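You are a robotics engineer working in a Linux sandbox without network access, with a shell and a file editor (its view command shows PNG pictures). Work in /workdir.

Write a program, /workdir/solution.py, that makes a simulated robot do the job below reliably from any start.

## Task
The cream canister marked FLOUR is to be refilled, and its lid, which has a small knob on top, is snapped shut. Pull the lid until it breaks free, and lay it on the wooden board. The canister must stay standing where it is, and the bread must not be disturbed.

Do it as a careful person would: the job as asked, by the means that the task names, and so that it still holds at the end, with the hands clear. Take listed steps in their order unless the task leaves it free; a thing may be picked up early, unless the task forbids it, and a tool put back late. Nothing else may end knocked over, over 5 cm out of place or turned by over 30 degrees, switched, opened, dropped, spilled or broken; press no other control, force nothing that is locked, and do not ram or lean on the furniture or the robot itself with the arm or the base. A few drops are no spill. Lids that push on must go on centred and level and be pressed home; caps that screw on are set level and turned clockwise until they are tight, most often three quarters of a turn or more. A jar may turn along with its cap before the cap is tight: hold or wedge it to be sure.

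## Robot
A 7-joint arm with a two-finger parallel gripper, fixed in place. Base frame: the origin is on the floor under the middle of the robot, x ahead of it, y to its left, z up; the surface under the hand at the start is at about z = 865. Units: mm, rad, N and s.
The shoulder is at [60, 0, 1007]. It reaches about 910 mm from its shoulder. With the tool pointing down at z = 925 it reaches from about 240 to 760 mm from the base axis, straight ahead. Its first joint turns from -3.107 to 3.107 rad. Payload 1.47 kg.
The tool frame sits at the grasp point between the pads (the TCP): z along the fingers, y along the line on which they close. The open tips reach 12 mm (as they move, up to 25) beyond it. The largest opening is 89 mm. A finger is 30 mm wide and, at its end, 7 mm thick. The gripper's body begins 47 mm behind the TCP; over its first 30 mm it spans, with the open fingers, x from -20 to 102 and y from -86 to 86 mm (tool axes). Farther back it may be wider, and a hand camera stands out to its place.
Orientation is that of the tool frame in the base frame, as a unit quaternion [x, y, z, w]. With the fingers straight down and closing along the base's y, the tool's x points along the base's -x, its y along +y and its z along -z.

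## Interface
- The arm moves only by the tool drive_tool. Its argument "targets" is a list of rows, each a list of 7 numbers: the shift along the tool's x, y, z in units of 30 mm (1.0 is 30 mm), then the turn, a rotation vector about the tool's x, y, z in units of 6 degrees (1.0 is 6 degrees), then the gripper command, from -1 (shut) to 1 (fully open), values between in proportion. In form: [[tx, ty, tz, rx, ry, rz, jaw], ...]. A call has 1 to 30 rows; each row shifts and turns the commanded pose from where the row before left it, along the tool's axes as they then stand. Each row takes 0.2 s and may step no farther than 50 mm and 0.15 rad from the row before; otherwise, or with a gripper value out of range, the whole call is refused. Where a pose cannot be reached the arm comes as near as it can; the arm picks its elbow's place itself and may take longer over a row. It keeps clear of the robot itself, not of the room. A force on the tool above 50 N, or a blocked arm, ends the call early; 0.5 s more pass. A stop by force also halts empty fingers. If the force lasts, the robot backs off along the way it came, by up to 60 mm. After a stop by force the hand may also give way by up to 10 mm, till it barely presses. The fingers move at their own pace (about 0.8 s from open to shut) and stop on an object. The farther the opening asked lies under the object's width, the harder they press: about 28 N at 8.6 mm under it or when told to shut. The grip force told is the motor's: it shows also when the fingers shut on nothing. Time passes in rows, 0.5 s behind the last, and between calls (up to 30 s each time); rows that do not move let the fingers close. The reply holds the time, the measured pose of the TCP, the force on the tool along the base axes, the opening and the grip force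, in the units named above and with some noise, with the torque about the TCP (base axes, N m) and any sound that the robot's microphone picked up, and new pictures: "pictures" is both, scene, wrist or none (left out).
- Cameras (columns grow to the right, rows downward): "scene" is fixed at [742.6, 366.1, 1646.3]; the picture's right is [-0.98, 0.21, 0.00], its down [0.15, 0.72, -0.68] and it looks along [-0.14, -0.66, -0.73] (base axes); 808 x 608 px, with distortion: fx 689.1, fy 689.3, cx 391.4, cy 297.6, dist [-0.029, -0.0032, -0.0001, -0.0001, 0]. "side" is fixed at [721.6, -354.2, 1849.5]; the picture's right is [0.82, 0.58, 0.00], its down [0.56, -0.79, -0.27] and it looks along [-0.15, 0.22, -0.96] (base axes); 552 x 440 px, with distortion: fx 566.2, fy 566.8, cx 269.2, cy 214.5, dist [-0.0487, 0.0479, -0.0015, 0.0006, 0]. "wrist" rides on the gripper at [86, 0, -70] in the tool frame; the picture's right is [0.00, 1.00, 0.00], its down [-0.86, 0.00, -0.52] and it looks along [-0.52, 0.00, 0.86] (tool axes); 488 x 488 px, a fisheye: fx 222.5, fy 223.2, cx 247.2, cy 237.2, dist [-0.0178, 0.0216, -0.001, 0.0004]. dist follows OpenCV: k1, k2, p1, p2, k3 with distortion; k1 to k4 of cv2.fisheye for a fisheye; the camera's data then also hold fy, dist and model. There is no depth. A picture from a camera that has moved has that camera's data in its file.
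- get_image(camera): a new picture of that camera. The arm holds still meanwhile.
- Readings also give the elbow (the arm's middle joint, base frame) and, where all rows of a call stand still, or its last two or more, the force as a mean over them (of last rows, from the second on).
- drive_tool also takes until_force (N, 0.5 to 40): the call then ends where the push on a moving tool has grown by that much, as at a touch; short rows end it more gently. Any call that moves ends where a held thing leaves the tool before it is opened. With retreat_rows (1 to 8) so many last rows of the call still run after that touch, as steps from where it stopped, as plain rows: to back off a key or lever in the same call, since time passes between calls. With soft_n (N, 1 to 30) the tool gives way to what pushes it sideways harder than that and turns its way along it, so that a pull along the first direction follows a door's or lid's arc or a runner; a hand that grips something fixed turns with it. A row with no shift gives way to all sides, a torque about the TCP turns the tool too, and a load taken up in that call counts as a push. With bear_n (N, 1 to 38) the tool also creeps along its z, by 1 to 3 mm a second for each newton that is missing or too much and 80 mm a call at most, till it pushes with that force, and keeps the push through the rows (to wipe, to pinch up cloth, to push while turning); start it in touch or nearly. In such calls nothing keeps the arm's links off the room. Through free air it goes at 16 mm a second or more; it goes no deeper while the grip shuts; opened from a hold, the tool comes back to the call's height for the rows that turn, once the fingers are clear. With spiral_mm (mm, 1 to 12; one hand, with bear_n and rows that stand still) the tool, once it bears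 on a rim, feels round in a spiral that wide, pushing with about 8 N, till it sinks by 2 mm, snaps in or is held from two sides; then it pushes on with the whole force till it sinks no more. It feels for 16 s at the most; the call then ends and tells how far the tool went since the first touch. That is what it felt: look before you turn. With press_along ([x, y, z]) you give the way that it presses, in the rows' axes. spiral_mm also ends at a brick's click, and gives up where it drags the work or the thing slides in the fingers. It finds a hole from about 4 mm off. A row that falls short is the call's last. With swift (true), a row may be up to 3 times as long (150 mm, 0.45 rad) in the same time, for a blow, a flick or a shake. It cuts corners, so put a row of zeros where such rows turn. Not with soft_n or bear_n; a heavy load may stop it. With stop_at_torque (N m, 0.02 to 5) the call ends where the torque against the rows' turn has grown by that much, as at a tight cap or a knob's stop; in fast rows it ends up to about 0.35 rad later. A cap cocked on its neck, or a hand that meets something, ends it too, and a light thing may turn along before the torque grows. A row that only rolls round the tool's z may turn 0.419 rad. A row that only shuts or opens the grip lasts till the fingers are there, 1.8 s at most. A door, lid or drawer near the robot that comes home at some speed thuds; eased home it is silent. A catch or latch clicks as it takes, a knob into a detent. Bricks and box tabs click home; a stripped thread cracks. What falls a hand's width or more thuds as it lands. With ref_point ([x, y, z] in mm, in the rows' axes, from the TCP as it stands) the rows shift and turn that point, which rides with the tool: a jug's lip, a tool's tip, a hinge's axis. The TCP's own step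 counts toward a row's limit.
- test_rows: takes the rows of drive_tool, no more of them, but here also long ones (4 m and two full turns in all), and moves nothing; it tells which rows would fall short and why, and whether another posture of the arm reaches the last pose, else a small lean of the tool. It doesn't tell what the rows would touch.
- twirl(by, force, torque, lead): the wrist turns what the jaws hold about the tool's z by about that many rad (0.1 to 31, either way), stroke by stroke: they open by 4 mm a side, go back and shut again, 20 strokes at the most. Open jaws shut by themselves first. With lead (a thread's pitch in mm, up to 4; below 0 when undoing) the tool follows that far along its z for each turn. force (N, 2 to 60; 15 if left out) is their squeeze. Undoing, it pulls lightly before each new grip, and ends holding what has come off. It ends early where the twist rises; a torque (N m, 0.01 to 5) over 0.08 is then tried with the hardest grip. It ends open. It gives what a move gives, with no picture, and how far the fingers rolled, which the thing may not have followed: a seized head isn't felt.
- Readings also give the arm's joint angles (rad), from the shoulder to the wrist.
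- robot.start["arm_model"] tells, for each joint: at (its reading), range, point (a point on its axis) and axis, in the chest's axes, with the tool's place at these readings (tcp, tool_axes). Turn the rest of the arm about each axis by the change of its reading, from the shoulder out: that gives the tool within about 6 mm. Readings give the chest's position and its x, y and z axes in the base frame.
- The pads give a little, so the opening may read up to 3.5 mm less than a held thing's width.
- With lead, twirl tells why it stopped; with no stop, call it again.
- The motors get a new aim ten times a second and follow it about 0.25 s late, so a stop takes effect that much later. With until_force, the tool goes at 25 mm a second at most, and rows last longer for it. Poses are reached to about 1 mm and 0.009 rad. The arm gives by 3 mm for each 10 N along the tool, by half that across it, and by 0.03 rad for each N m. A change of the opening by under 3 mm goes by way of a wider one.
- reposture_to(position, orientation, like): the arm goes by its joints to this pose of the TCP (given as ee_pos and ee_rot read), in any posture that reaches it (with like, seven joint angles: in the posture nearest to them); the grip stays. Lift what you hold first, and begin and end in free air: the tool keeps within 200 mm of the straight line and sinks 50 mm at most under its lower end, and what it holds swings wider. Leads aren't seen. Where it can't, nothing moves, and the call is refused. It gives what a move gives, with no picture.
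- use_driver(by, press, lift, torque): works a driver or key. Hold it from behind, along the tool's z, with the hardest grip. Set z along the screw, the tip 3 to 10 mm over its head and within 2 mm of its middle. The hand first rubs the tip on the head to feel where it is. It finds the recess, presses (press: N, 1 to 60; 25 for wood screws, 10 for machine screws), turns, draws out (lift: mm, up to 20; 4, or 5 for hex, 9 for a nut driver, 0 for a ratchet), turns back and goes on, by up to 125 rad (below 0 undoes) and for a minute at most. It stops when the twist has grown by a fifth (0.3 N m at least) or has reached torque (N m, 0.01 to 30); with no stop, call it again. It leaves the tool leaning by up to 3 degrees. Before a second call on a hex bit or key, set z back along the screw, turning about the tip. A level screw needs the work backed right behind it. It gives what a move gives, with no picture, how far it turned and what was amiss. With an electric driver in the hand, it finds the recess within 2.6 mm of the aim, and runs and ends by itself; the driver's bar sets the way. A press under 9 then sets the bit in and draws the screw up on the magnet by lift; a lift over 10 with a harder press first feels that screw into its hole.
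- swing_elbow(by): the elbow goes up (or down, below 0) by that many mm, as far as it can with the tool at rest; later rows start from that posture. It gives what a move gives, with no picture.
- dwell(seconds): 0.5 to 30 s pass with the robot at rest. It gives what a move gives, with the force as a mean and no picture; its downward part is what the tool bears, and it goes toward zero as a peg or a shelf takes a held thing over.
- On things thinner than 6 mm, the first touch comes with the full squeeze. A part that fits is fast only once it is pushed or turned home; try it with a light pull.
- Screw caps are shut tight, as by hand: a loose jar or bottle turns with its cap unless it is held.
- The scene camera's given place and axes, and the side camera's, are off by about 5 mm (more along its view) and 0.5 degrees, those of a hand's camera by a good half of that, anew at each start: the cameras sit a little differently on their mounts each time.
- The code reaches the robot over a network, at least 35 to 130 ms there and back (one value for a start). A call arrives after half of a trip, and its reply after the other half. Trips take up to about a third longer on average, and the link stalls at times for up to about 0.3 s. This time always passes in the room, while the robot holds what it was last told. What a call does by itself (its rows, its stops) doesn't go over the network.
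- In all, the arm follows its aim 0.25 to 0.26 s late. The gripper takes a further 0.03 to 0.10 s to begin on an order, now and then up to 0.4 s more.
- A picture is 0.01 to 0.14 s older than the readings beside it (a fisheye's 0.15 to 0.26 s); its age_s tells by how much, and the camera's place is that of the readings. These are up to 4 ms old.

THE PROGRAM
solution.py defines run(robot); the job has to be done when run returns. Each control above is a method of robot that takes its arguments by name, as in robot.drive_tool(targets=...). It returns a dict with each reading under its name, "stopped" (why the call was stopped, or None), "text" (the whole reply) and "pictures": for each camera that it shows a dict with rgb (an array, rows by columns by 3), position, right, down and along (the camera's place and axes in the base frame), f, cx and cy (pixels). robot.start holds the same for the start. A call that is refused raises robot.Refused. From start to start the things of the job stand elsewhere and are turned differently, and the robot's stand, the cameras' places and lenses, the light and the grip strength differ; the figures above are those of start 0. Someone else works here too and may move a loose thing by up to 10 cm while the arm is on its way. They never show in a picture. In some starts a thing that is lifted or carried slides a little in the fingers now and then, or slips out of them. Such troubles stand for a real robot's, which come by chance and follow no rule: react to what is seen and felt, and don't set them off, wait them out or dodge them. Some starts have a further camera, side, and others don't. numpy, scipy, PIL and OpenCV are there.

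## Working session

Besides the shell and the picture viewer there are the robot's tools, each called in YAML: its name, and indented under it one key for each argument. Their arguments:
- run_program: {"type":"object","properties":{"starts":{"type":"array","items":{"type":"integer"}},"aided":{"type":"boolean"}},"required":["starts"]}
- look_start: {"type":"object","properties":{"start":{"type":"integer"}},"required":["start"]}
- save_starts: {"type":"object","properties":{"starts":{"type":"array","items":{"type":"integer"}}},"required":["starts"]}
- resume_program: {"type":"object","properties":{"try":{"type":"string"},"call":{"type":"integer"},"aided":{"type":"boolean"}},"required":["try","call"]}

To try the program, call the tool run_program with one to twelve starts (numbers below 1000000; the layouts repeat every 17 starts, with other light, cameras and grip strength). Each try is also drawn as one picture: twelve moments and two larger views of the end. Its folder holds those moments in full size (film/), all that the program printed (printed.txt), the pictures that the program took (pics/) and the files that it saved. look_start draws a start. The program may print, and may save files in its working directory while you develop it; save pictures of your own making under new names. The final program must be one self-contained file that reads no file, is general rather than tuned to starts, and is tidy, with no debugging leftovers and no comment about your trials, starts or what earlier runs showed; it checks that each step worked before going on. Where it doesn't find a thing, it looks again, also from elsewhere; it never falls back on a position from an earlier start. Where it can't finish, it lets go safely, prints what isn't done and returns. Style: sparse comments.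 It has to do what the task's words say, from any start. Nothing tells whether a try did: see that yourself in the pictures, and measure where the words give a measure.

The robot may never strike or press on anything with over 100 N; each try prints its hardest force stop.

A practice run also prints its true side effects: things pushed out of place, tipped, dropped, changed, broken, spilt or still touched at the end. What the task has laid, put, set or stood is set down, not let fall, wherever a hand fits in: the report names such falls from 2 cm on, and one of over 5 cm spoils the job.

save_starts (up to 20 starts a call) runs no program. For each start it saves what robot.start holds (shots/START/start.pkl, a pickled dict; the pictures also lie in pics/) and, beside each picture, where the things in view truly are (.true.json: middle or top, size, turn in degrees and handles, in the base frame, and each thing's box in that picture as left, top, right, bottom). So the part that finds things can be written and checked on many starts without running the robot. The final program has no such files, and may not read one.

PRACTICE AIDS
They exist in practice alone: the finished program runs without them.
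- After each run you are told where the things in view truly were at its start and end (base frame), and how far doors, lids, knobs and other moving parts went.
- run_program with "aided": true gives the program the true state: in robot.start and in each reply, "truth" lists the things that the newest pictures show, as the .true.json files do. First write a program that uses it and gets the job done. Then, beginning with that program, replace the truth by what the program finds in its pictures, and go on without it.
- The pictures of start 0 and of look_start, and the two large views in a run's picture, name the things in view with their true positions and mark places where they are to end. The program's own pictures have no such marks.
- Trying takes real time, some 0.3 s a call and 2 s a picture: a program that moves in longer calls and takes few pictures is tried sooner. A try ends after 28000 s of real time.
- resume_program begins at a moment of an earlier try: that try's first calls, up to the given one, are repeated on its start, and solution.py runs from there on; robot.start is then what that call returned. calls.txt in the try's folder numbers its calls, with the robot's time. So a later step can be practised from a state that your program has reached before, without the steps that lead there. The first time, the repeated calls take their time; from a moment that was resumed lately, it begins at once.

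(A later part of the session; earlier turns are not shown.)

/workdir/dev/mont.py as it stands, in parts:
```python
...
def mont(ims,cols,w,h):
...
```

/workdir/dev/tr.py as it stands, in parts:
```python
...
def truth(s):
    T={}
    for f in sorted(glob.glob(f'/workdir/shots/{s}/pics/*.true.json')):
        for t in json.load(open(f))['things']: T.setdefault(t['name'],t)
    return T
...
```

```bash
cd /workdir; cat > dev/geo.py <<'E'
import numpy as np,cv2,pickle
def load(s): return pickle.load(open(f'/workdir/shots/{s}/start.pkl','rb'))
def project(p,P):
    P=np.asarray(P,float)
    R=np.array([p['right'],p['down'],p['along']],float)
    q=(P-np.asarray(p['position']))@R.T
    d=p.get('dist',[0]*5); 
    if p.get('model')=='fisheye':
        r=np.hypot(q[...,0],q[...,1])+1e-9
        t=np.arctan2(r,q[...,2]);t2=t*t
        td=t*(1+t2*(d[0]+t2*(d[1]+t2*(d[2]+t2*d[3]))))
        x=q[...,0]/r*td;y=q[...,1]/r*td
    else:
        a=q[...,0]/q[...,2];b=q[...,1]/q[...,2];r2=a*a+b*b
        k=1+r2*(d[0]+r2*(d[1]+r2*d[4]))
        x=a*k+2*d[2]*a*b+d[3]*(r2+2*a*a);y=b*k+d[2]*(r2+2*b*b)+2*d[3]*a*b
    return np.stack([p['f']*x+p['cx'],p.get('fy',p['f'])*y+p['cy']],-1)
def ortho(p,c,z,hw,hh,yaw=0,res=1.0):
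    u,v=np.meshgrid(np.arange(-hw,hw,res),np.arange(-hh,hh,res))
    v=-v
    X=c[0]+u*np.cos(yaw)-v*np.sin(yaw);Y=c[1]+u*np.sin(yaw)+v*np.cos(yaw)
    px=project(p,np.stack([X,Y,np.full_like(X,z)],-1)).astype(np.float32)
    return cv2.remap(p['rgb'],px[...,0],px[...,1],cv2.INTER_CUBIC)
E
cd dev; python3 -c "
from geo import *;from tr import truth;from mont import mont
ims=[]
for s in range(17):
    d=load(s);b=truth(s)['board'];y=np.radians(b['yaw'])
    o=ortho(d['pictures']['side'],b['top'],887,230,165,y)
    o=np.clip(o*1.4,0,255).astype(np.uint8)
    cv2.rectangle(o,(50,40),(410,290),(0,255,0),1)
    r=-np.array(b['top'][:2]);r/=np.linalg.norm(r)
    u=r[0]*np.cos(y)+r[1]*np.sin(y);v=-r[0]*np.sin(y)+r[1]*np.cos(y)
    cv2.arrowedLine(o,(230,165),(int(230+u*150),int(165-v*150)),(0,0,255),1)
    ims.append((s,o))
cv2.imwrite('o.png',mont(ims,4,460,330)[...,::-1])
"
```

```text
(no output)
```

View /workdir/dev/o.png

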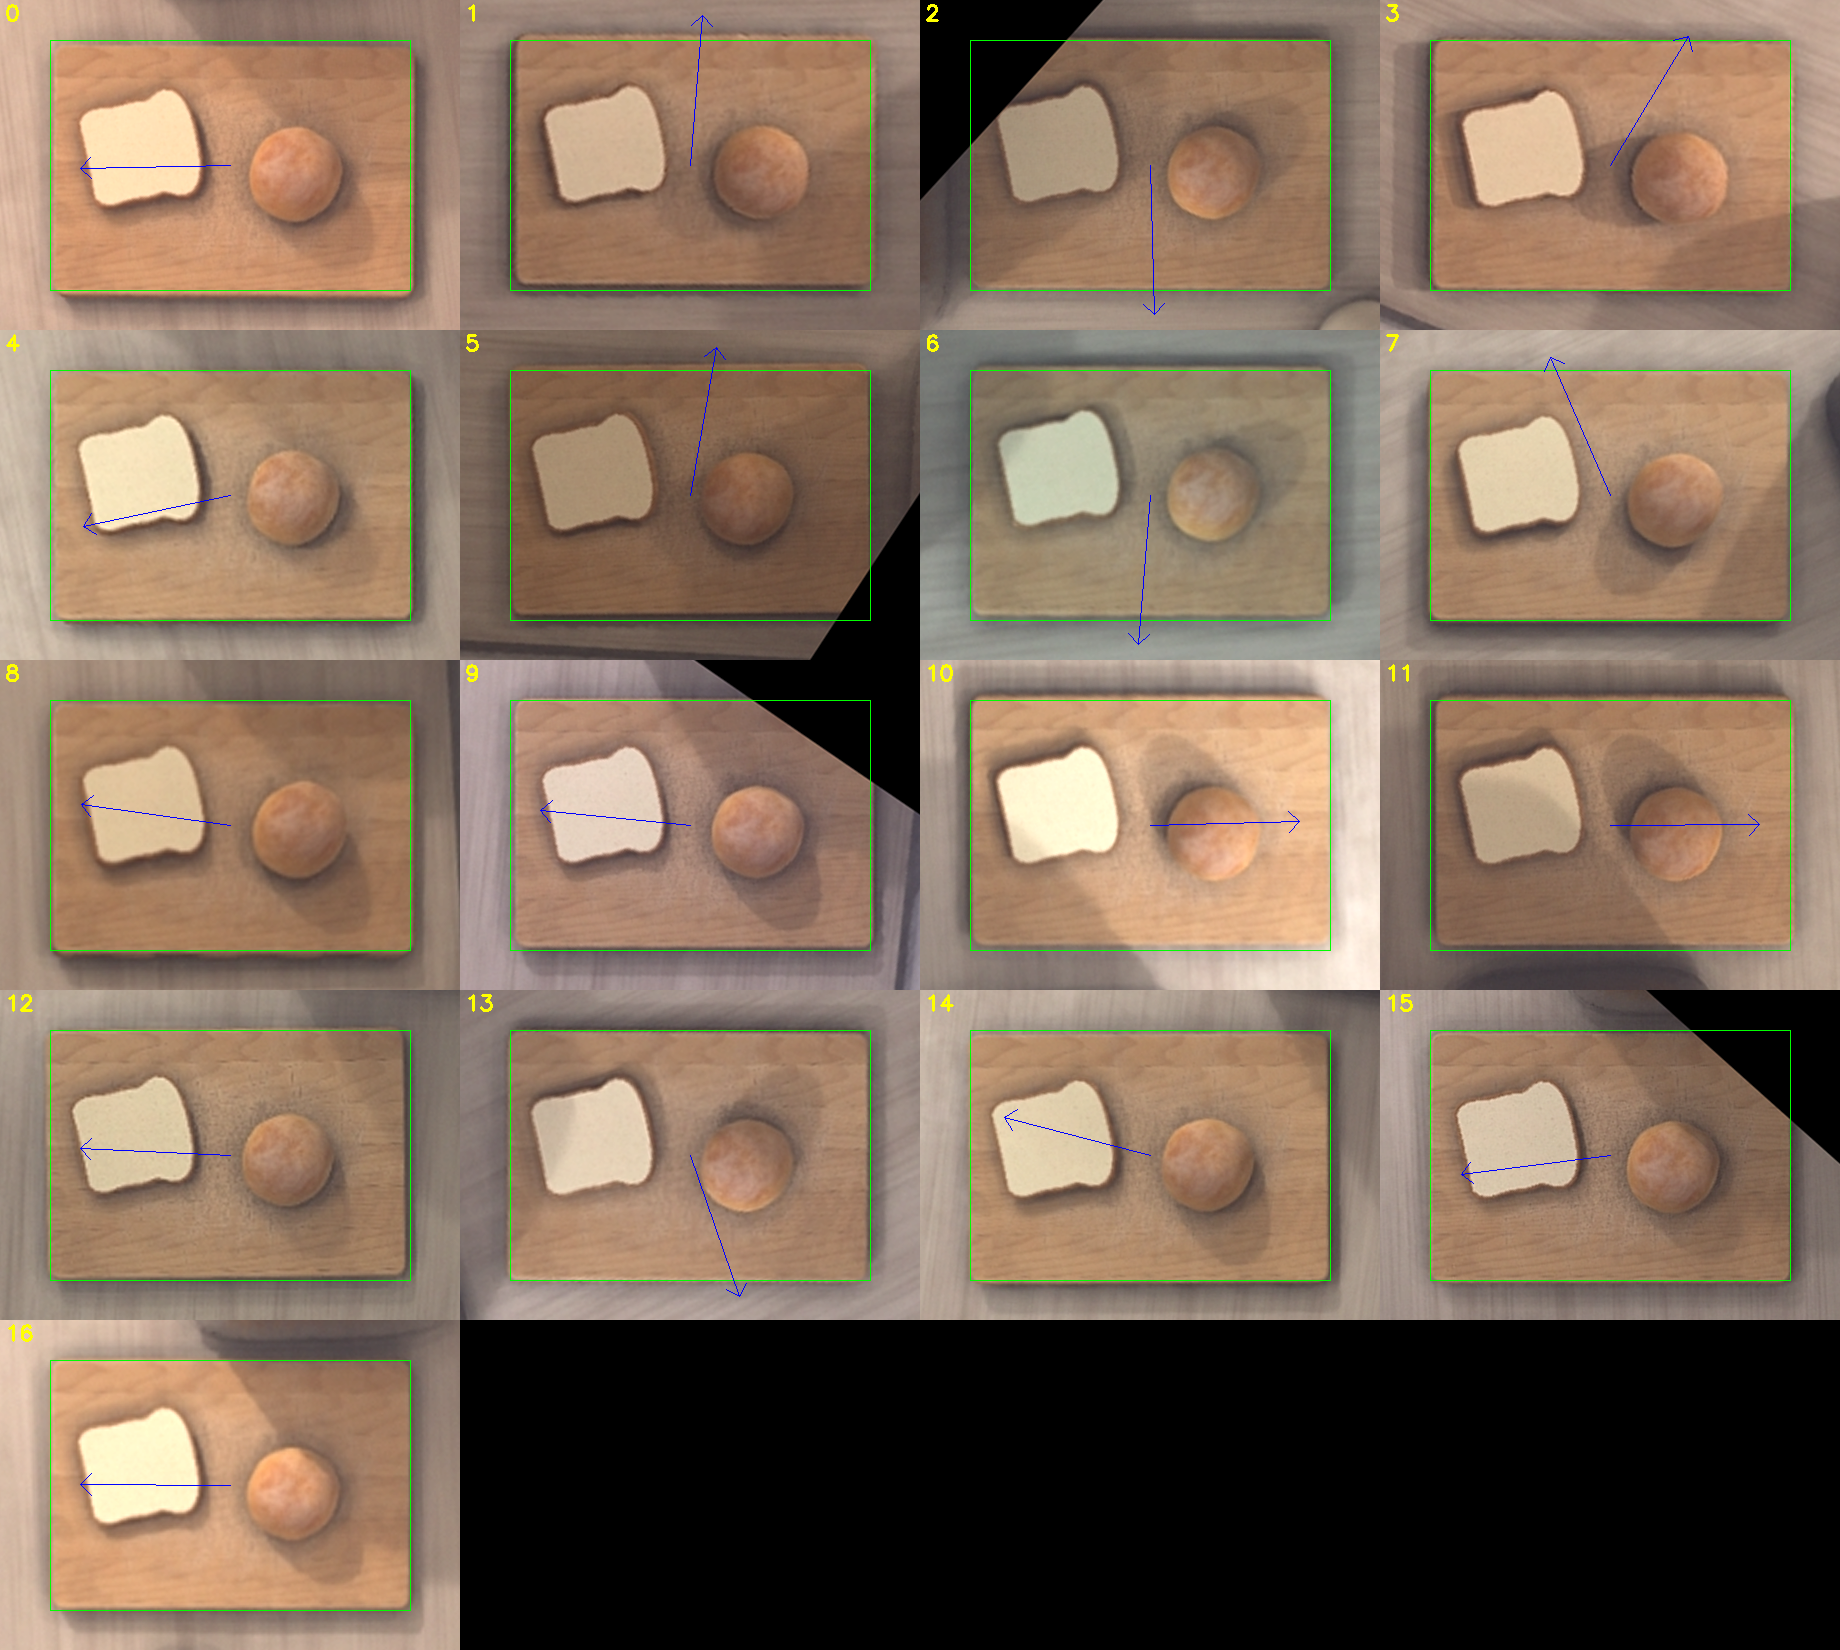

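look_start:
  start: 1

```text
time_s: 0.0
ee_pos: [181.6, -346.9, 1215.4]
ee_rot: [0.0, 1.0, 0.0, 0.0]
force: [-0.1, 0.2, -0.7]
ft_torque: [0.03, -0.01, 0.01]
finger_gap: 88.9
finger_force: 0.1
joint angles: [-1.218, -0.251, -0.012, 1.576, -0.003, 1.817, 1.911]
elbow: [51.3, 18.9, 1303.4]
chest position: [-0.1, 0.0, 1007.1]
chest axes: [[1.0, -0.0002, 0.0], [0.0002, 1.0, 0.0], [0.0, 0.0, 1.0]]
pictures: runs/002_start1/pics/000_scene.png, runs/002_start1/pics/000_wrist.png, runs/002_start1/pics/000_side.png
```

View /workdir/runs/002_start1/pics/000_scene.png

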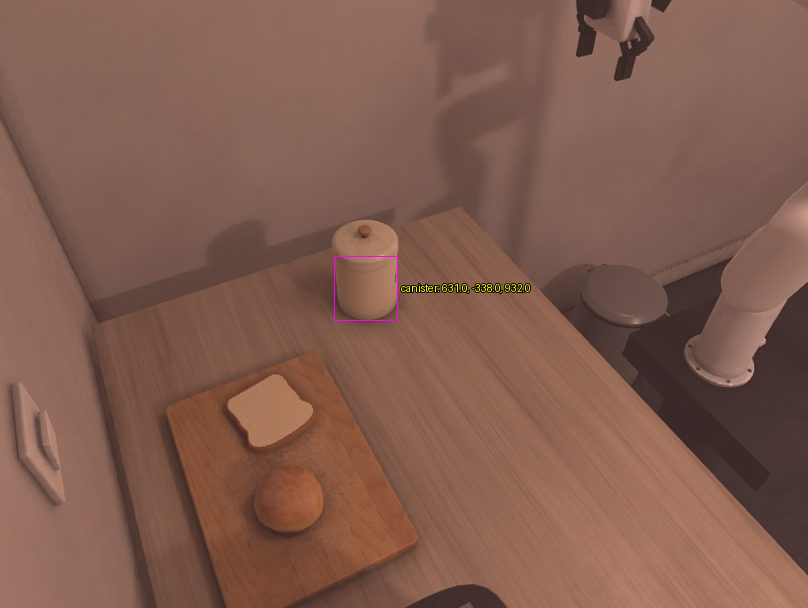

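```bash
cd /workdir/dev; python3 -c "
from geo import *;from tr import truth;from mont import mont
ims=[]
for s in [10,14,2,15,9,3]:
    d=load(s);c=truth(s)['canister']['centre'];p=d['pictures']['scene']
    u,v=project(p,[c[0],c[1],1000]).astype(int)
    o=cv2.resize(p['rgb'][v-65:v+65,u-75:u+75],None,fx=3,fy=3,interpolation=cv2.INTER_CUBIC)
    ims.append((s,o))
cv2.imwrite('o.png',mont(ims,3,450,390)[...,::-1])
"
```

```text
(no output)
```

View /workdir/dev/o.png

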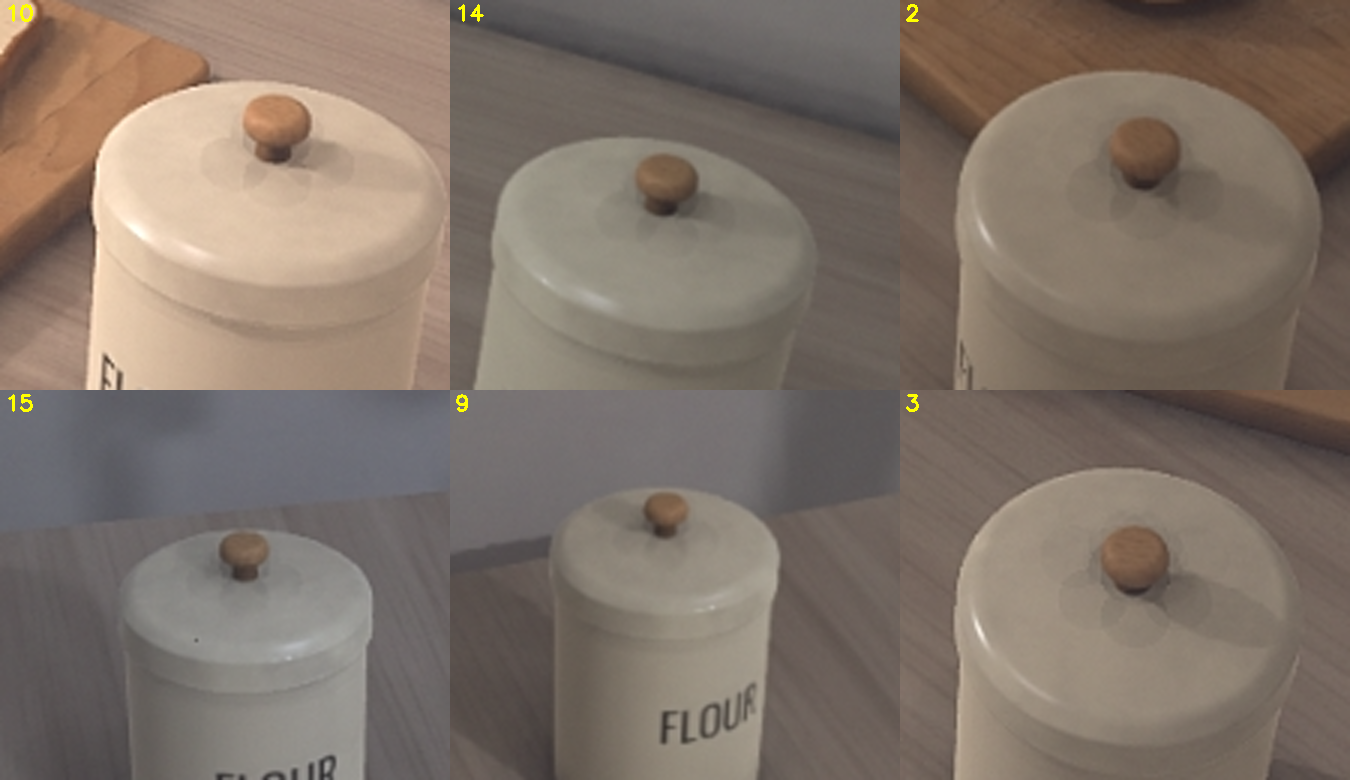

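```bash
cd /workdir/dev; python3 -c "
from geo import *;from tr import truth
def need(p,z,L=635):
    r=np.hypot(p[0]-60,p[1])
    for t in range(0,90):
        a=np.radians(t)
        if np.hypot(r-76*np.cos(a)-271*np.sin(a)+10*np.sin(a),z-76*np.sin(a)+261*np.cos(a)-1007)<L:return t
for s in range(17):
    T=truth(s);b=T['board'];y=np.radians(b['yaw']);R=np.array([[np.cos(y),-np.sin(y)],[np.sin(y),np.cos(y)]])
    d=load(s)
    print(s,d['chest position'],d['arm_model']['point'][0],'can',need(T['canister']['centre'],1060),[(np.round(q:=b['top'][:2]+R@np.array(u)),need(q,960)) for u in [(133,78),(138,-85),(-20,-90),(20,95)]])
"
cat > /workdir/solution.py <<'E'
import numpy as np, pickle
from scipy.spatial.transform import Rotation as Rot

def tool_frame(heading, tilt):
    out = np.array([np.cos(heading), np.sin(heading), 0.0]); up = np.array([0,0,1.0])
    z = out*np.sin(tilt) - up*np.cos(tilt)
    x = out*np.cos(tilt) + up*np.sin(tilt)
    return np.column_stack([x, np.cross(z, x), z])

class Arm:
    def __init__(s, robot):
        s.robot=robot; s.last=robot.start; s.jaw=1.0
        s.p=s.pos; s.R=s.rot
    @property
    def pos(s): return np.array(s.last['ee_pos'],float)
    @property
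    def rot(s): return Rot.from_quat(s.last['ee_rot']).as_matrix()
    def move(s,p=None,R=None,jaw=None,step=40,hold=0,**kw):
        p=s.p if p is None else np.array(p,float); R=s.R if R is None else R
        if jaw is not None: s.jaw=jaw
        rv=Rot.from_matrix(s.R.T@R).as_rotvec()
        n=max(1,int(np.ceil(max(np.linalg.norm(p-s.p)/step,np.linalg.norm(rv)/0.14))))
        rows=[];Rc=s.R
        for i in range(n):
            rows.append([*(Rc.T@(p-s.p)/n/30),*(rv/n/np.radians(6)),s.jaw]); Rc=Rc@Rot.from_rotvec(rv/n).as_matrix()
        rows+= [[0]*6+[s.jaw]]*hold
        s.last=s.robot.drive_tool(targets=[[float(v) for v in r] for r in rows],**kw)
        s.p,s.R=p,R
        r=s.last
        print('t',r['time_s'],'cmd',p.round(1),'err',(s.pos-p).round(1),np.degrees(Rot.from_matrix(R.T@s.rot).as_rotvec()).round(1),'F',r['force'],'T',r['ft_torque'],'gap',r['finger_gap'],r['finger_force'],r['stopped'],{k:v for k,v in r.items() if k not in s.robot.start and k!='truth'})
        if r['stopped']: print(r['text']); s.p=s.pos
        return r

def run(robot):
    a=Arm(robot)
    T={t['name']:t for t in robot.start['truth']} if isinstance(robot.start['truth'],list) else {t['name']:t for t in robot.start['truth']['things']}
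    c=np.array(T['canister']['centre']); k=np.array([c[0],c[1],1025.])
    b=T['board'];y=np.radians(b['yaw']);B=np.array([[np.cos(y),-np.sin(y)],[np.sin(y),np.cos(y)]])
    q=np.r_[np.array(b['top'][:2])+B@[133,78],887+39]
    tilt=np.radians(40)
    h=np.arctan2(k[1],k[0]-60)
    print(robot.test_rows(targets=[[0,0,0,0,0,-15,1],[0,0,0,0,0,-15,1],[30,0,0,0,0,0,1]]))
    a.move([420,-200,1200],a.R@Rot.from_rotvec([0,0,-1.5]).as_matrix())
    print(a.last['joint angles'])
    R=tool_frame(h,tilt)
    g=k-R@[-3,0,15]
    a.move(g+[0,0,150],R,pictures='both');print(a.last['text'])
    a.move(g+[0,0,40],R,jaw=0,pictures='both')
    a.move(g,R,step=5,until_force=4,pictures='both')
    a.move(jaw=-1,hold=3,pictures='both')
    for i in range(12):
        a.move(a.p+[0,0,1],hold=3)
    a.move(a.p+[0,0,30],step=5,hold=3,pictures='both')
    R2=tool_frame(np.arctan2(q[1],q[0]-60),tilt)
    g=q-R2@[-3,0,15]
    a.move(g+[0,0,100]-R2[:,2]*[40,40,0],R2,step=25,pictures='both');print(a.last['joint angles'])
    a.move(g+[0,0,60],R2,step=20,pictures='both');print(a.last['joint angles'])
    a.move(g+[0,0,10],R2,step=10,pictures='both')
    a.move(g-[0,0,5],R2,step=1.5,until_force=3,pictures='both')
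    a.move(jaw=0,hold=2)
    a.move(a.p-R2[:,2]*60,pictures='both')
E
```

```text
0 [-0.2, 0.1, 1006.9] [60.0, 0.0, 0.0] can 0 [(array([908., -16.]), 39), (array([ 893., -178.]), 40), (array([ 735., -164.]), 5), (array([797.,  15.]), 13)]
1 [-0.1, 0.0, 1007.1] [60.0, 0.0, 0.0] can 7 [(array([810.,  61.]), 16), (array([973.,  66.]), None), (array([978., -92.]), None), (array([793., -52.]), 13)]
2 [-0.1, 0.1, 1006.9] [60.0, 0.0, 0.0] can 0 [(array([ 891., -125.]), 37), (array([ 728., -127.]), 2), (array([725.,  31.]), 0), (array([910., -13.]), 40)]
3 [-0.1, -0.1, 1006.9] [60.0, 0.0, 0.0] can 0 [(array([698., -41.]), 0), (array([847.,  25.]), 24), (array([ 911., -120.]), 43), (array([ 724., -152.]), 2)]
4 [-0.1, 0.1, 1007.0] [60.0, 0.0, 0.0] can 7 [(array([922.,  53.]), 44), (array([ 893., -108.]), 37), (array([738., -80.]), 2), (array([815.,  93.]), 18)]
5 [0.0, -0.1, 1007.1] [60.0, 0.0, 0.0] can 0 [(array([738.,  23.]), 1), (array([901.,  36.]), 37), (array([ 914., -121.]), 44), (array([727., -91.]), 0)]
6 [-0.1, 0.0, 1007.1] [60.0, 0.0, 0.0] can 0 [(array([ 864., -286.]), 41), (array([ 701., -274.]), 5), (array([ 713., -117.]), 0), (array([ 892., -176.]), 40)]
7 [0.0, -0.1, 1006.9] [60.0, 0.0, 0.0] can 0 [(array([651., 134.]), 0), (array([800.,  69.]), 15), (array([738., -76.]), 2), (array([587.,  38.]), 0)]
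8 [0.1, 0.0, 1007.0] [60.0, 0.0, 0.0] can 14 [(array([896., -77.]), 37), (array([ 892., -240.]), 45), (array([ 734., -237.]), 9), (array([784., -54.]), 11)]
9 [0.0, -0.1, 1007.1] [60.0, 0.0, 0.0] can 0 [(array([891.,  95.]), 36), (array([913., -66.]), 42), (array([757., -88.]), 6), (array([777., 101.]), 11)]
10 [-0.1, -0.1, 1007.0] [60.0, 0.0, 0.0] can 10 [(array([590., -90.]), 0), (array([594.,  73.]), 0), (array([752.,  70.]), 5), (array([ 702., -113.]), 0)]
11 [-0.0, 0.1, 1006.9] [60.0, 0.0, 0.0] can 27 [(array([ 651., -108.]), 0), (array([655.,  55.]), 0), (array([813.,  52.]), 17), (array([ 763., -131.]), 9)]
12 [-0.1, -0.0, 1007.0] [60.0, 0.0, 0.0] can 25 [(array([849., 108.]), 26), (array([866., -54.]), 29), (array([708., -70.]), 0), (array([735., 117.]), 3)]
13 [-0.1, 0.2, 1007.1] [60.0, 0.0, 0.0] can 27 [(array([ 784., -258.]), 20), (array([ 637., -188.]), 0), (array([704., -45.]), 0), (array([ 851., -165.]), 29)]
14 [0.0, -0.0, 1007.0] [60.0, 0.0, 0.0] can 23 [(array([754.,  13.]), 4), (array([ 778., -149.]), 12), (array([ 622., -173.]), 0), (array([639.,  16.]), 0)]
15 [0.1, 0.1, 1007.1] [60.0, 0.0, 0.0] can 0 [(array([871., 143.]), 32), (array([870., -20.]), 29), (array([712., -19.]), 0), (array([758., 164.]), 9)]
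16 [-0.0, -0.1, 1007.0] [60.0, 0.0, 0.0] can 10 [(array([871.,  43.]), 30), (array([ 870., -120.]), 31), (array([ 712., -119.]), 0), (array([758.,  64.]), 6)]
```

run_program:
  starts: [0]
  aided: true

```text
start 0: the program ran to its end; ended at 42 s after 25 calls; force stops 0; side effects: none; picture: runs/003_start0/film.png
truly, at the start (base frame, mm): canister middle [565.0, -348.0, 932.0], turned 58.0 degrees; board top [766.0, -77.0, 887.0], turned -7.0 degrees; lid middle [565.0, -348.0, 1008.0], turned 58.0 degrees; slice of bread middle [677.0, -49.0, 894.0]
truly, at the end (base frame, mm): canister middle [565.0, -348.0, 932.0], turned 58.0 degrees; board top [766.0, -77.0, 887.0], turned -7.0 degrees; lid middle [908.0, -16.0, 909.0], turned 92.0 degrees; bread roll middle [825.0, -93.0, 910.0]; wooden board middle [766.0, -77.0, 876.0], turned -7.0 degrees; slice of bread middle [677.0, -49.0, 894.0]; toaster middle [832.0, 200.0, 960.0], turned -90.0 degrees; toaster lever middle [801.0, 200.0, 991.0], slid to -0.0 (shut 0.0, open 76.0); toaster browning dial middle [692.0, 170.0, 903.0], turned to 100.0 degrees (shut 0.0, open 250.0)
truly, parts that move: toaster lever slides from 0 (shut) to 76 (open) mm: -0 at the start, -0 to -0 on the way, -0 at the end; toaster browning dial turns from 0 (shut) to 250 (open) degrees: 100 at the start, 100 to 100 on the way, 100 at the end
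one {'mean force': [0.01, -0.07, -0.45], "joints allow a turn about the tool's z of": [2.967, -2.967]}
t 29.7 cmd [ 558.4 -343.3 1082.1] err [-0.2  0.1 -0.6] [-0.   0.1 -0. ] F [0.4, 0.9, -0.9] T [0.01, -0.02, 0.01] gap 20.7 27.7 None {'mean force': [0.17, 0.04, -0.52], "joints allow a turn about the tool's z of": [2.967, -2.967]}
t 34.2 cmd [ 874.5  -15.2 1039.4] err [-1.2 -0.1 -2. ] [-0.2 -0.  -0. ] F [-0.6, 0.4, -0.6] T [0.01, -0.03, -0.01] gap 20.7 28.1 None {"joints allow a turn about the tool's z of": [3.316, -3.316]}
[-0.056, 0.792, 0.068, 0.997, -0.077, 0.656, 0.037]
t 35.6 cmd [900.2 -15.7 999.4] err [-1.4  0.1 -2.2] [-0.2 -0.  -0. ] F [-0.3, -0.1, -0.8] T [0.02, 0.0, 0.01] gap 20.7 27.8 None {"joints allow a turn about the tool's z of": [3.316, -3.316]}
[-0.045, 0.969, 0.063, 0.805, -0.079, 0.674, 0.033]
t 37.3 cmd [900.2 -15.7 949.4] err [-1.1  0.4  0.2] [-0.2 -0.  -0. ] F [-0.4, -0.2, -0.5] T [-0.01, 0.01, 0.02] gap 20.7 28.0 None {"joints allow a turn about the tool's z of": [3.316, -3.316]}
t 39.4 cmd [900.2 -15.7 934.4] err [-0.9  0.2  8.2] [-0.1  0.1 -0. ] F [0.2, -0.8, -0.1] T [0.03, -0.05, -0.03] gap 20.7 27.6 stopped in row 8: the force on the tool changed by as much as was asked; the commanded pose now lies on the row's line, as far along as the tool got {"joints allow a turn about the tool's z of": [3.316, -3.316], 'stopped in row 8': "the force on the tool changed by as much as was asked; the commanded pose now lies on the row's line, as far along as the tool got"}
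time_s: 39.4
ee_pos: [899.3, -15.5, 942.6]
ee_rot: [0.939, -0.009, 0.343, 0.004]
force: [0.2, -0.8, -0.1]
ft_torque: [0.03, -0.05, -0.03]
finger_gap: 20.7
finger_force: 27.6
joint angles: [-0.047, 0.991, 0.058, 0.922, -0.08, 0.531, 0.04]
elbow: [337.5, -8.2, 1127.7]
joints allow a turn about the tool's z of: [3.316, -3.316]
chest position: [-0.2, 0.1, 1006.9]
chest axes: [[1.0, 0.0, 0.0], [0.0, 1.0, 0.0], [0.0, 0.0, 1.0]]
stopped in row 8: the force on the tool changed by as much as was asked; the commanded pose now lies on the row's line, as far along as the tool got
t 41.0 cmd [899.3 -15.5 942.6] err [0.  0.  0.1] [-0.1  0.1 -0. ] F [-0.8, 0.0, -0.4] T [-0.03, -0.02, 0.02] gap 44.3 0.1 None {'mean force': [0.13, 0.02, 0.12], "joints allow a turn about the tool's z of": [3.316, -3.316]}
t 42.1 cmd [860.7 -14.8 988.6] err [-0.6 -0.9 -0.9] [-0.1  0.1 -0. ] F [-0.3, 0.6, 0.6] T [-0.04, 0.0, 0.0] gap 44.3 0.0 None {"joints allow a turn about the tool's z of": [3.491, -3.491]}
```

```bash
cd /workdir/runs/003_start0; ls . pics film; sed 's/"joints allow[^}]*//' printed.txt | head -50 | cut -c1-700; cat calls.txt | cut -c1-100 | head -5
```

```text
.:
calls.txt
film
film.png
pics
printed.txt
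solution.py

film:
00_0s.png
01_5s.png
02_9s.png
03_11s.png
04_16s.png
05_22s.png
06_30s.png
07_34s.png
08_36s.png
09_37s.png
10_42s.png
11_42s.png

pics:
000_scene.json
000_scene.png
000_side.json
000_side.png
000_wrist.json
000_wrist.png
003_scene.json
003_scene.png
003_wrist.json
003_wrist.png
004_scene.json
004_scene.png
004_wrist.json
004_wrist.png
005_scene.json
005_scene.png
005_wrist.json
005_wrist.png
006_scene.json
006_scene.png
006_wrist.json
006_wrist.png
022_scene.json
022_scene.png
022_wrist.json
022_wrist.png
023_scene.json
023_scene.png
023_wrist.json
023_wrist.png
024_scene.json
024_scene.png
024_wrist.json
024_wrist.png
025_scene.json
025_scene.png
025_wrist.json
025_wrist.png
026_scene.json
026_scene.png
026_wrist.json
026_wrist.png
028_scene.json
028_scene.png
028_wrist.json
028_wrist.png
{'stopped': None, 'text': 'would fall short: row 3 (row 3: the arm is stretched; short by 636.0 mm and 0.0 rad; no clear posture reaches the last pose from here)', 'would fall short': 'row 3 (row 3: the arm is stretched; short by 636.0 mm and 0.0 rad; no clear posture reaches the last pose from here)', 'truth': [{'name': 'canister', 'centre': [565.0, -348.0, 932.0], 'size': [106.0, 106.0, 135.0], 'yaw': 58.0, 'tilt': 0, 'foot_top_z': [865.0, 1000.0]}, {'name': 'board', 'top': [766.0, -77.0, 887.0], 'size': [331.0, 225.0], 'yaw': -7.0}, {'name': 'lid', 'centre': [565.0, -348.0, 1008.0], 'size': [112.0, 112.0, 44.0], 'yaw': 58.0, 'tilt': 0, 'foot_top_z': [986.0, 1030.0], 'handles': [[565.0, -3
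t 2.8 cmd [ 420. -200. 1200.] err [-0.3 -0.5  0.5] [ 0.1  0.1 -0.2] F [-1.4, 1.2, -0.2] T [0.03, 0.0, 0.01] gap 88.8 0.0 None {}
[-0.428, -0.127, -0.07, 1.501, -0.009, 1.766, 1.138]
t 5.3 cmd [ 559.  -343.8 1188.4] err [-0.2  0.9 -0.5] [-0.1 -0.  -0. ] F [0.0, 0.0, 0.4] T [-0.02, -0.01, 0.0] gap 88.8 0.0 None {}
time_s: 5.3
ee_pos: [558.8, -342.9, 1187.9]
ee_rot: [0.897, -0.279, 0.326, 0.102]
force: [0.0, 0.0, 0.4]
ft_torque: [-0.02, -0.01, 0.0]
finger_gap: 88.8
finger_force: 0.0
joint angles: [-0.408, -0.049, -0.188, 1.768, -0.019, 0.724, 0.012]
elbow: [87.9, -25.5, 1300.4]
joints allow a turn about the tool's z of: [2.967, -2.967]
chest position: [-0.2, 0.1, 1006.9]
chest axes: [[1.0, 0.0, 0.0], [0.0, 1.0, 0.0], [0.0, 0.0, 1.0]]
t 6.5 cmd [ 559.  -343.8 1078.4] err [-0.7 -0.2  1.6] [-0.2 -0.   0. ] F [1.3, -0.5, 0.8] T [-0.01, -0.02, 0.01] gap 43.9 0.0 None {}
t 9.0 cmd [ 559.  -343.8 1038.4] err [-0.6  0.5  1.7] [0.1 0.  0. ] F [0.0, -0.3, 0.9] T [-0.03, -0.01, 0.01] gap 44.6 0.4 stopped in row 8: the force on the tool changed by as much as was asked; the commanded pose now lies on the row's line, as far along as the tool got {}
time_s: 9.0
ee_pos: [558.4, -343.3, 1040.1]
ee_rot: [0.897, -0.279, 0.327, 0.101]
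force: [0.0, -0.3, 0.9]
ft_torque: [-0.03, -0.01, 0.01]
finger_gap: 44.6
finger_force: 0.4
joint angles: [-0.407, 0.019, -0.197, 2.119, 0.009, 0.307, -0.005]
elbow: [106.4, -33.4, 1301.4]
joints allow a turn about the tool's z of: [2.967, -2.967]
chest position: [-0.2, 0.1, 1006.9]
chest axes: [[1.0, 0.0, 0.0], [0.0, 1.0, 0.0], [0.0, 0.0, 1.0]]
stopped in row 8: the force on the tool changed by as much as was asked; the commanded pose now lies on the row's line, as far along as the tool got
t 11.0 cmd [ 558.4 -343.3 1040.1] err [0.1 0.  2.7] [-0.1  0.3 -0. ] F [0.5, -0.1, 3.2] T [-0.03, -0.02, -0.04] gap 20.7 28.2 None {'mean force': [-0.25, -0.12, 2.67], }
t 12.4 cmd [ 558.4 -343.3 1041.1] err [0.2 0.  1.7] [ 0.   0.2 -0. ] F [1.5, 0.1, 1.6] T [0.01, 0.0, 0.02] gap 20.7 27.8 None {'mean force': [-0.13, 0.13, 3.12], }
t 13.8 cmd [ 558.4 -343.3 1042.1] err [0.2 0.  0.7] [ 0.   0.2 -0. ] F [0.3, -0.6, 2.7] T [-0.03, -0.02, -0.01] gap 20.7 27.7 None {'mean force': [0.22, -0.13, 2.67], }
t 15.1 cmd [ 558.4 -343.3 1043.1] err [ 0.1  0.1 -0.2] [-0.   0.1 -0. ] F [0.8, 0.4, 1.0] T [-0.04, -0.01, 0.0] gap 20.7 28.0 None {'mean force': [-0.04, 0.05, 1.18], }
t 16.5 cmd [ 558.4 -343.3 1044.1] err [ 0.2 -0.1 -0.6] [ 0.1  0.  -0.1] F [0.5, -0.6, 0.0] T [0.01, 0.0, 0.02] gap 20.7 28.2 None {'mean force': [0.02, 0.17, -0.54], }
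t 17.9 cmd [ 558.4 -343.3 1045.1] err [ 0.2 -0.1 -0.4] [-0.   0.1 -0. ] F [0.2, -0.1, -0.6] T [-0.01, 0.0, 0.02] gap 20.7 27.9 None {'mean force': [0.05, -0.07, -0.61], }
t 19.2 cmd [ 558.4 -343.3 1046.1] err [ 0.3 -0.1  0. ] [-0.   0.1 -0. ] F [0.3, -1.4, 0.1] T [0.0, -0.01, 0.01] gap 20.7 27.7 None {'mean force': [-0.02, -0.04, -0.49], }
t 20.6 cmd [ 558.4 -343.3 1047.1] err [ 0.3 -0.2 -0.2] [-0.   0.1 -0. ] F [0.5, -0.7, -0.7] T [0.0, -0.02, -0.03] gap 20.7 28.0 None {'mean force': [-0.31, 0.05, -0.63], }
t 21.9 cmd [ 558.4 -343.3 1048.1] err [ 0.5 -0.2 -0.3] [-0.   0.1 -0. ] F [0.2, -0.9, -0.2] T [0.01, 0.03, -0.01] gap 20.7 27.8 None {'mean force': [0.17, -0.08, -0.52], }
t 23.3 cmd [ 558.4 -343.3 1049.1] err [ 0.6 -0.3  0. ] [-0.   0.1 -0. ] F [-0.3, 0.9, -1.2] T [0.02, 0.01, 0.0] gap 20.7 27.7 None {'mean force': [0.07, -0.02, -0.7], }
t 24.6 cmd [ 558.4 -343.3 1050.1] err [ 0.4 -0.3  0. ] [-0.   0.1 -0. ] F [-0.8, 0.1, -0.5] T [0.04, 0.0, 0.02] gap 20.7 27.6 None {'mean force': [0.01, 0.06, -0.52], }
t 26.0 cmd [ 558.4 -343.3 1051.1] err [-0.4 -0.1 -0.2] [-0.   0.1 -0. ] F [0.1, 0.3, -0.6] T [0.02, -0.03, -0.01] gap 20.7 28.0 None {'mean force': [-0.1, 0.1, -0.39], }
t 27.4 cmd [ 558.4 -343.3 1052.1] err [ 0.6 -0.1 -0.5] [-0.   0.1 -0. ] F [-0.7, -0.4, -0.3] T [0.0, 0.02, 0.0] gap 20.7 27.8 None {'mean force': [0.01, -0.07, -0.45], }
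t 29.7 cmd [ 558.4 -343.3 1082.1] err [-0.2  0.1 -0.6] [-0.   0.1 -0. ] F [0.4, 0.9, -0.9] T [0.01, -0.02, 0.01] gap 20.7 27.7 None {'mean force': [0.17, 0.04, -0.52], }
t 34.2 cmd [ 874.5  -15.2 1039.4] err [-1.2 -0.1 -2. ] [-0.2 -0.  -0. ] F [-0.6, 0.4, -0.6] T [0.01, -0.03, -0.01] gap 20.7 28.1 None {}
[-0.056, 0.792, 0.068, 0.997, -0.077, 0.656, 0.037]
t 35.6 cmd [900.2 -15.7 999.4] err [-1.4  0.1 -2.2] [-0.2 -0.  -0. ] F [-0.3, -0.1, -0.8] T [0.02, 0.0, 0.01] gap 20.7 27.8 None {}
[-0.045, 0.969, 0.063, 0.805, -0.079, 0.674, 0.033]
t 37.3 cmd [900.2 -15.7 949.4] err [-1.1  0.4  0.2] [-0.2 -0.  -0. ] F [-0.4, -0.2, -0.5] T [-0.01, 0.01, 0.02] gap 20.7 28.0 None {}
1 0.1 s test_rows
2 2.8 s drive_tool
3 5.3 s drive_tool
4 6.5 s drive_tool
5 9.0 s drive_tool
```

View /workdir/runs/003_start0/film.png

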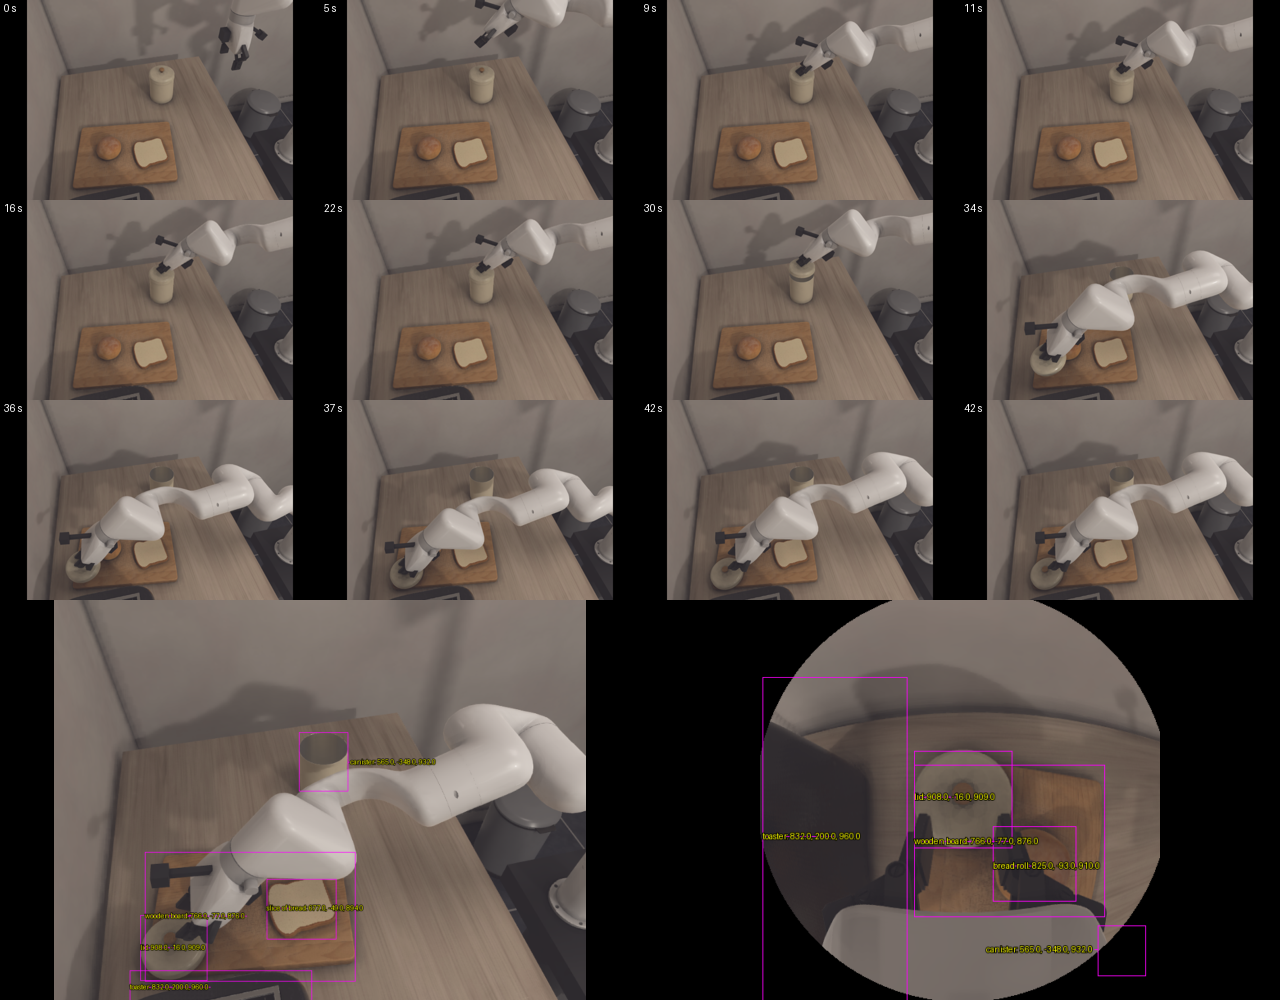

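```bash
cd /workdir/dev; python3 -c "
import cv2;from mont import mont
ims=[(n,cv2.imread(f'../runs/003_start0/pics/{n:03d}_wrist.png')) for n in [3,4,5,6,22,23,24,26]]
cv2.imwrite('o.png',mont(ims,4,488,488))
"
cd ..; cp solution.py dev/exp1.py; python3 - <<'E'
s=open('solution.py').read()
s=s[:s.index("    print(robot.test_rows")]
s=s.replace("and k!='truth'","and k!='truth' and 'joints' not in k").replace("print(r['text']); ","")
s+='''    a.move([420,-200,1200],a.R@Rot.from_rotvec([0,0,-1.5]).as_matrix())
    R=tool_frame(h,tilt)
    g=k-R@[-3,0,15]+[0,0,6.5]
    a.move(g+[0,0,60],R,jaw=0)
    a.move(g,R,step=5,until_force=4)
    a.move(jaw=-1,hold=3)
    for i in range(14):
        a.move(a.p+[0,0,0.5],hold=5)
        print([(t['name'],t['centre']) for t in a.last['truth'] if t['name'] in ('lid','canister')])
    a.move(a.p+[0,0,30],step=5,hold=3,pictures='both')
'''
open('solution.py','w').write(s)
E
```

```text
(no output)
```

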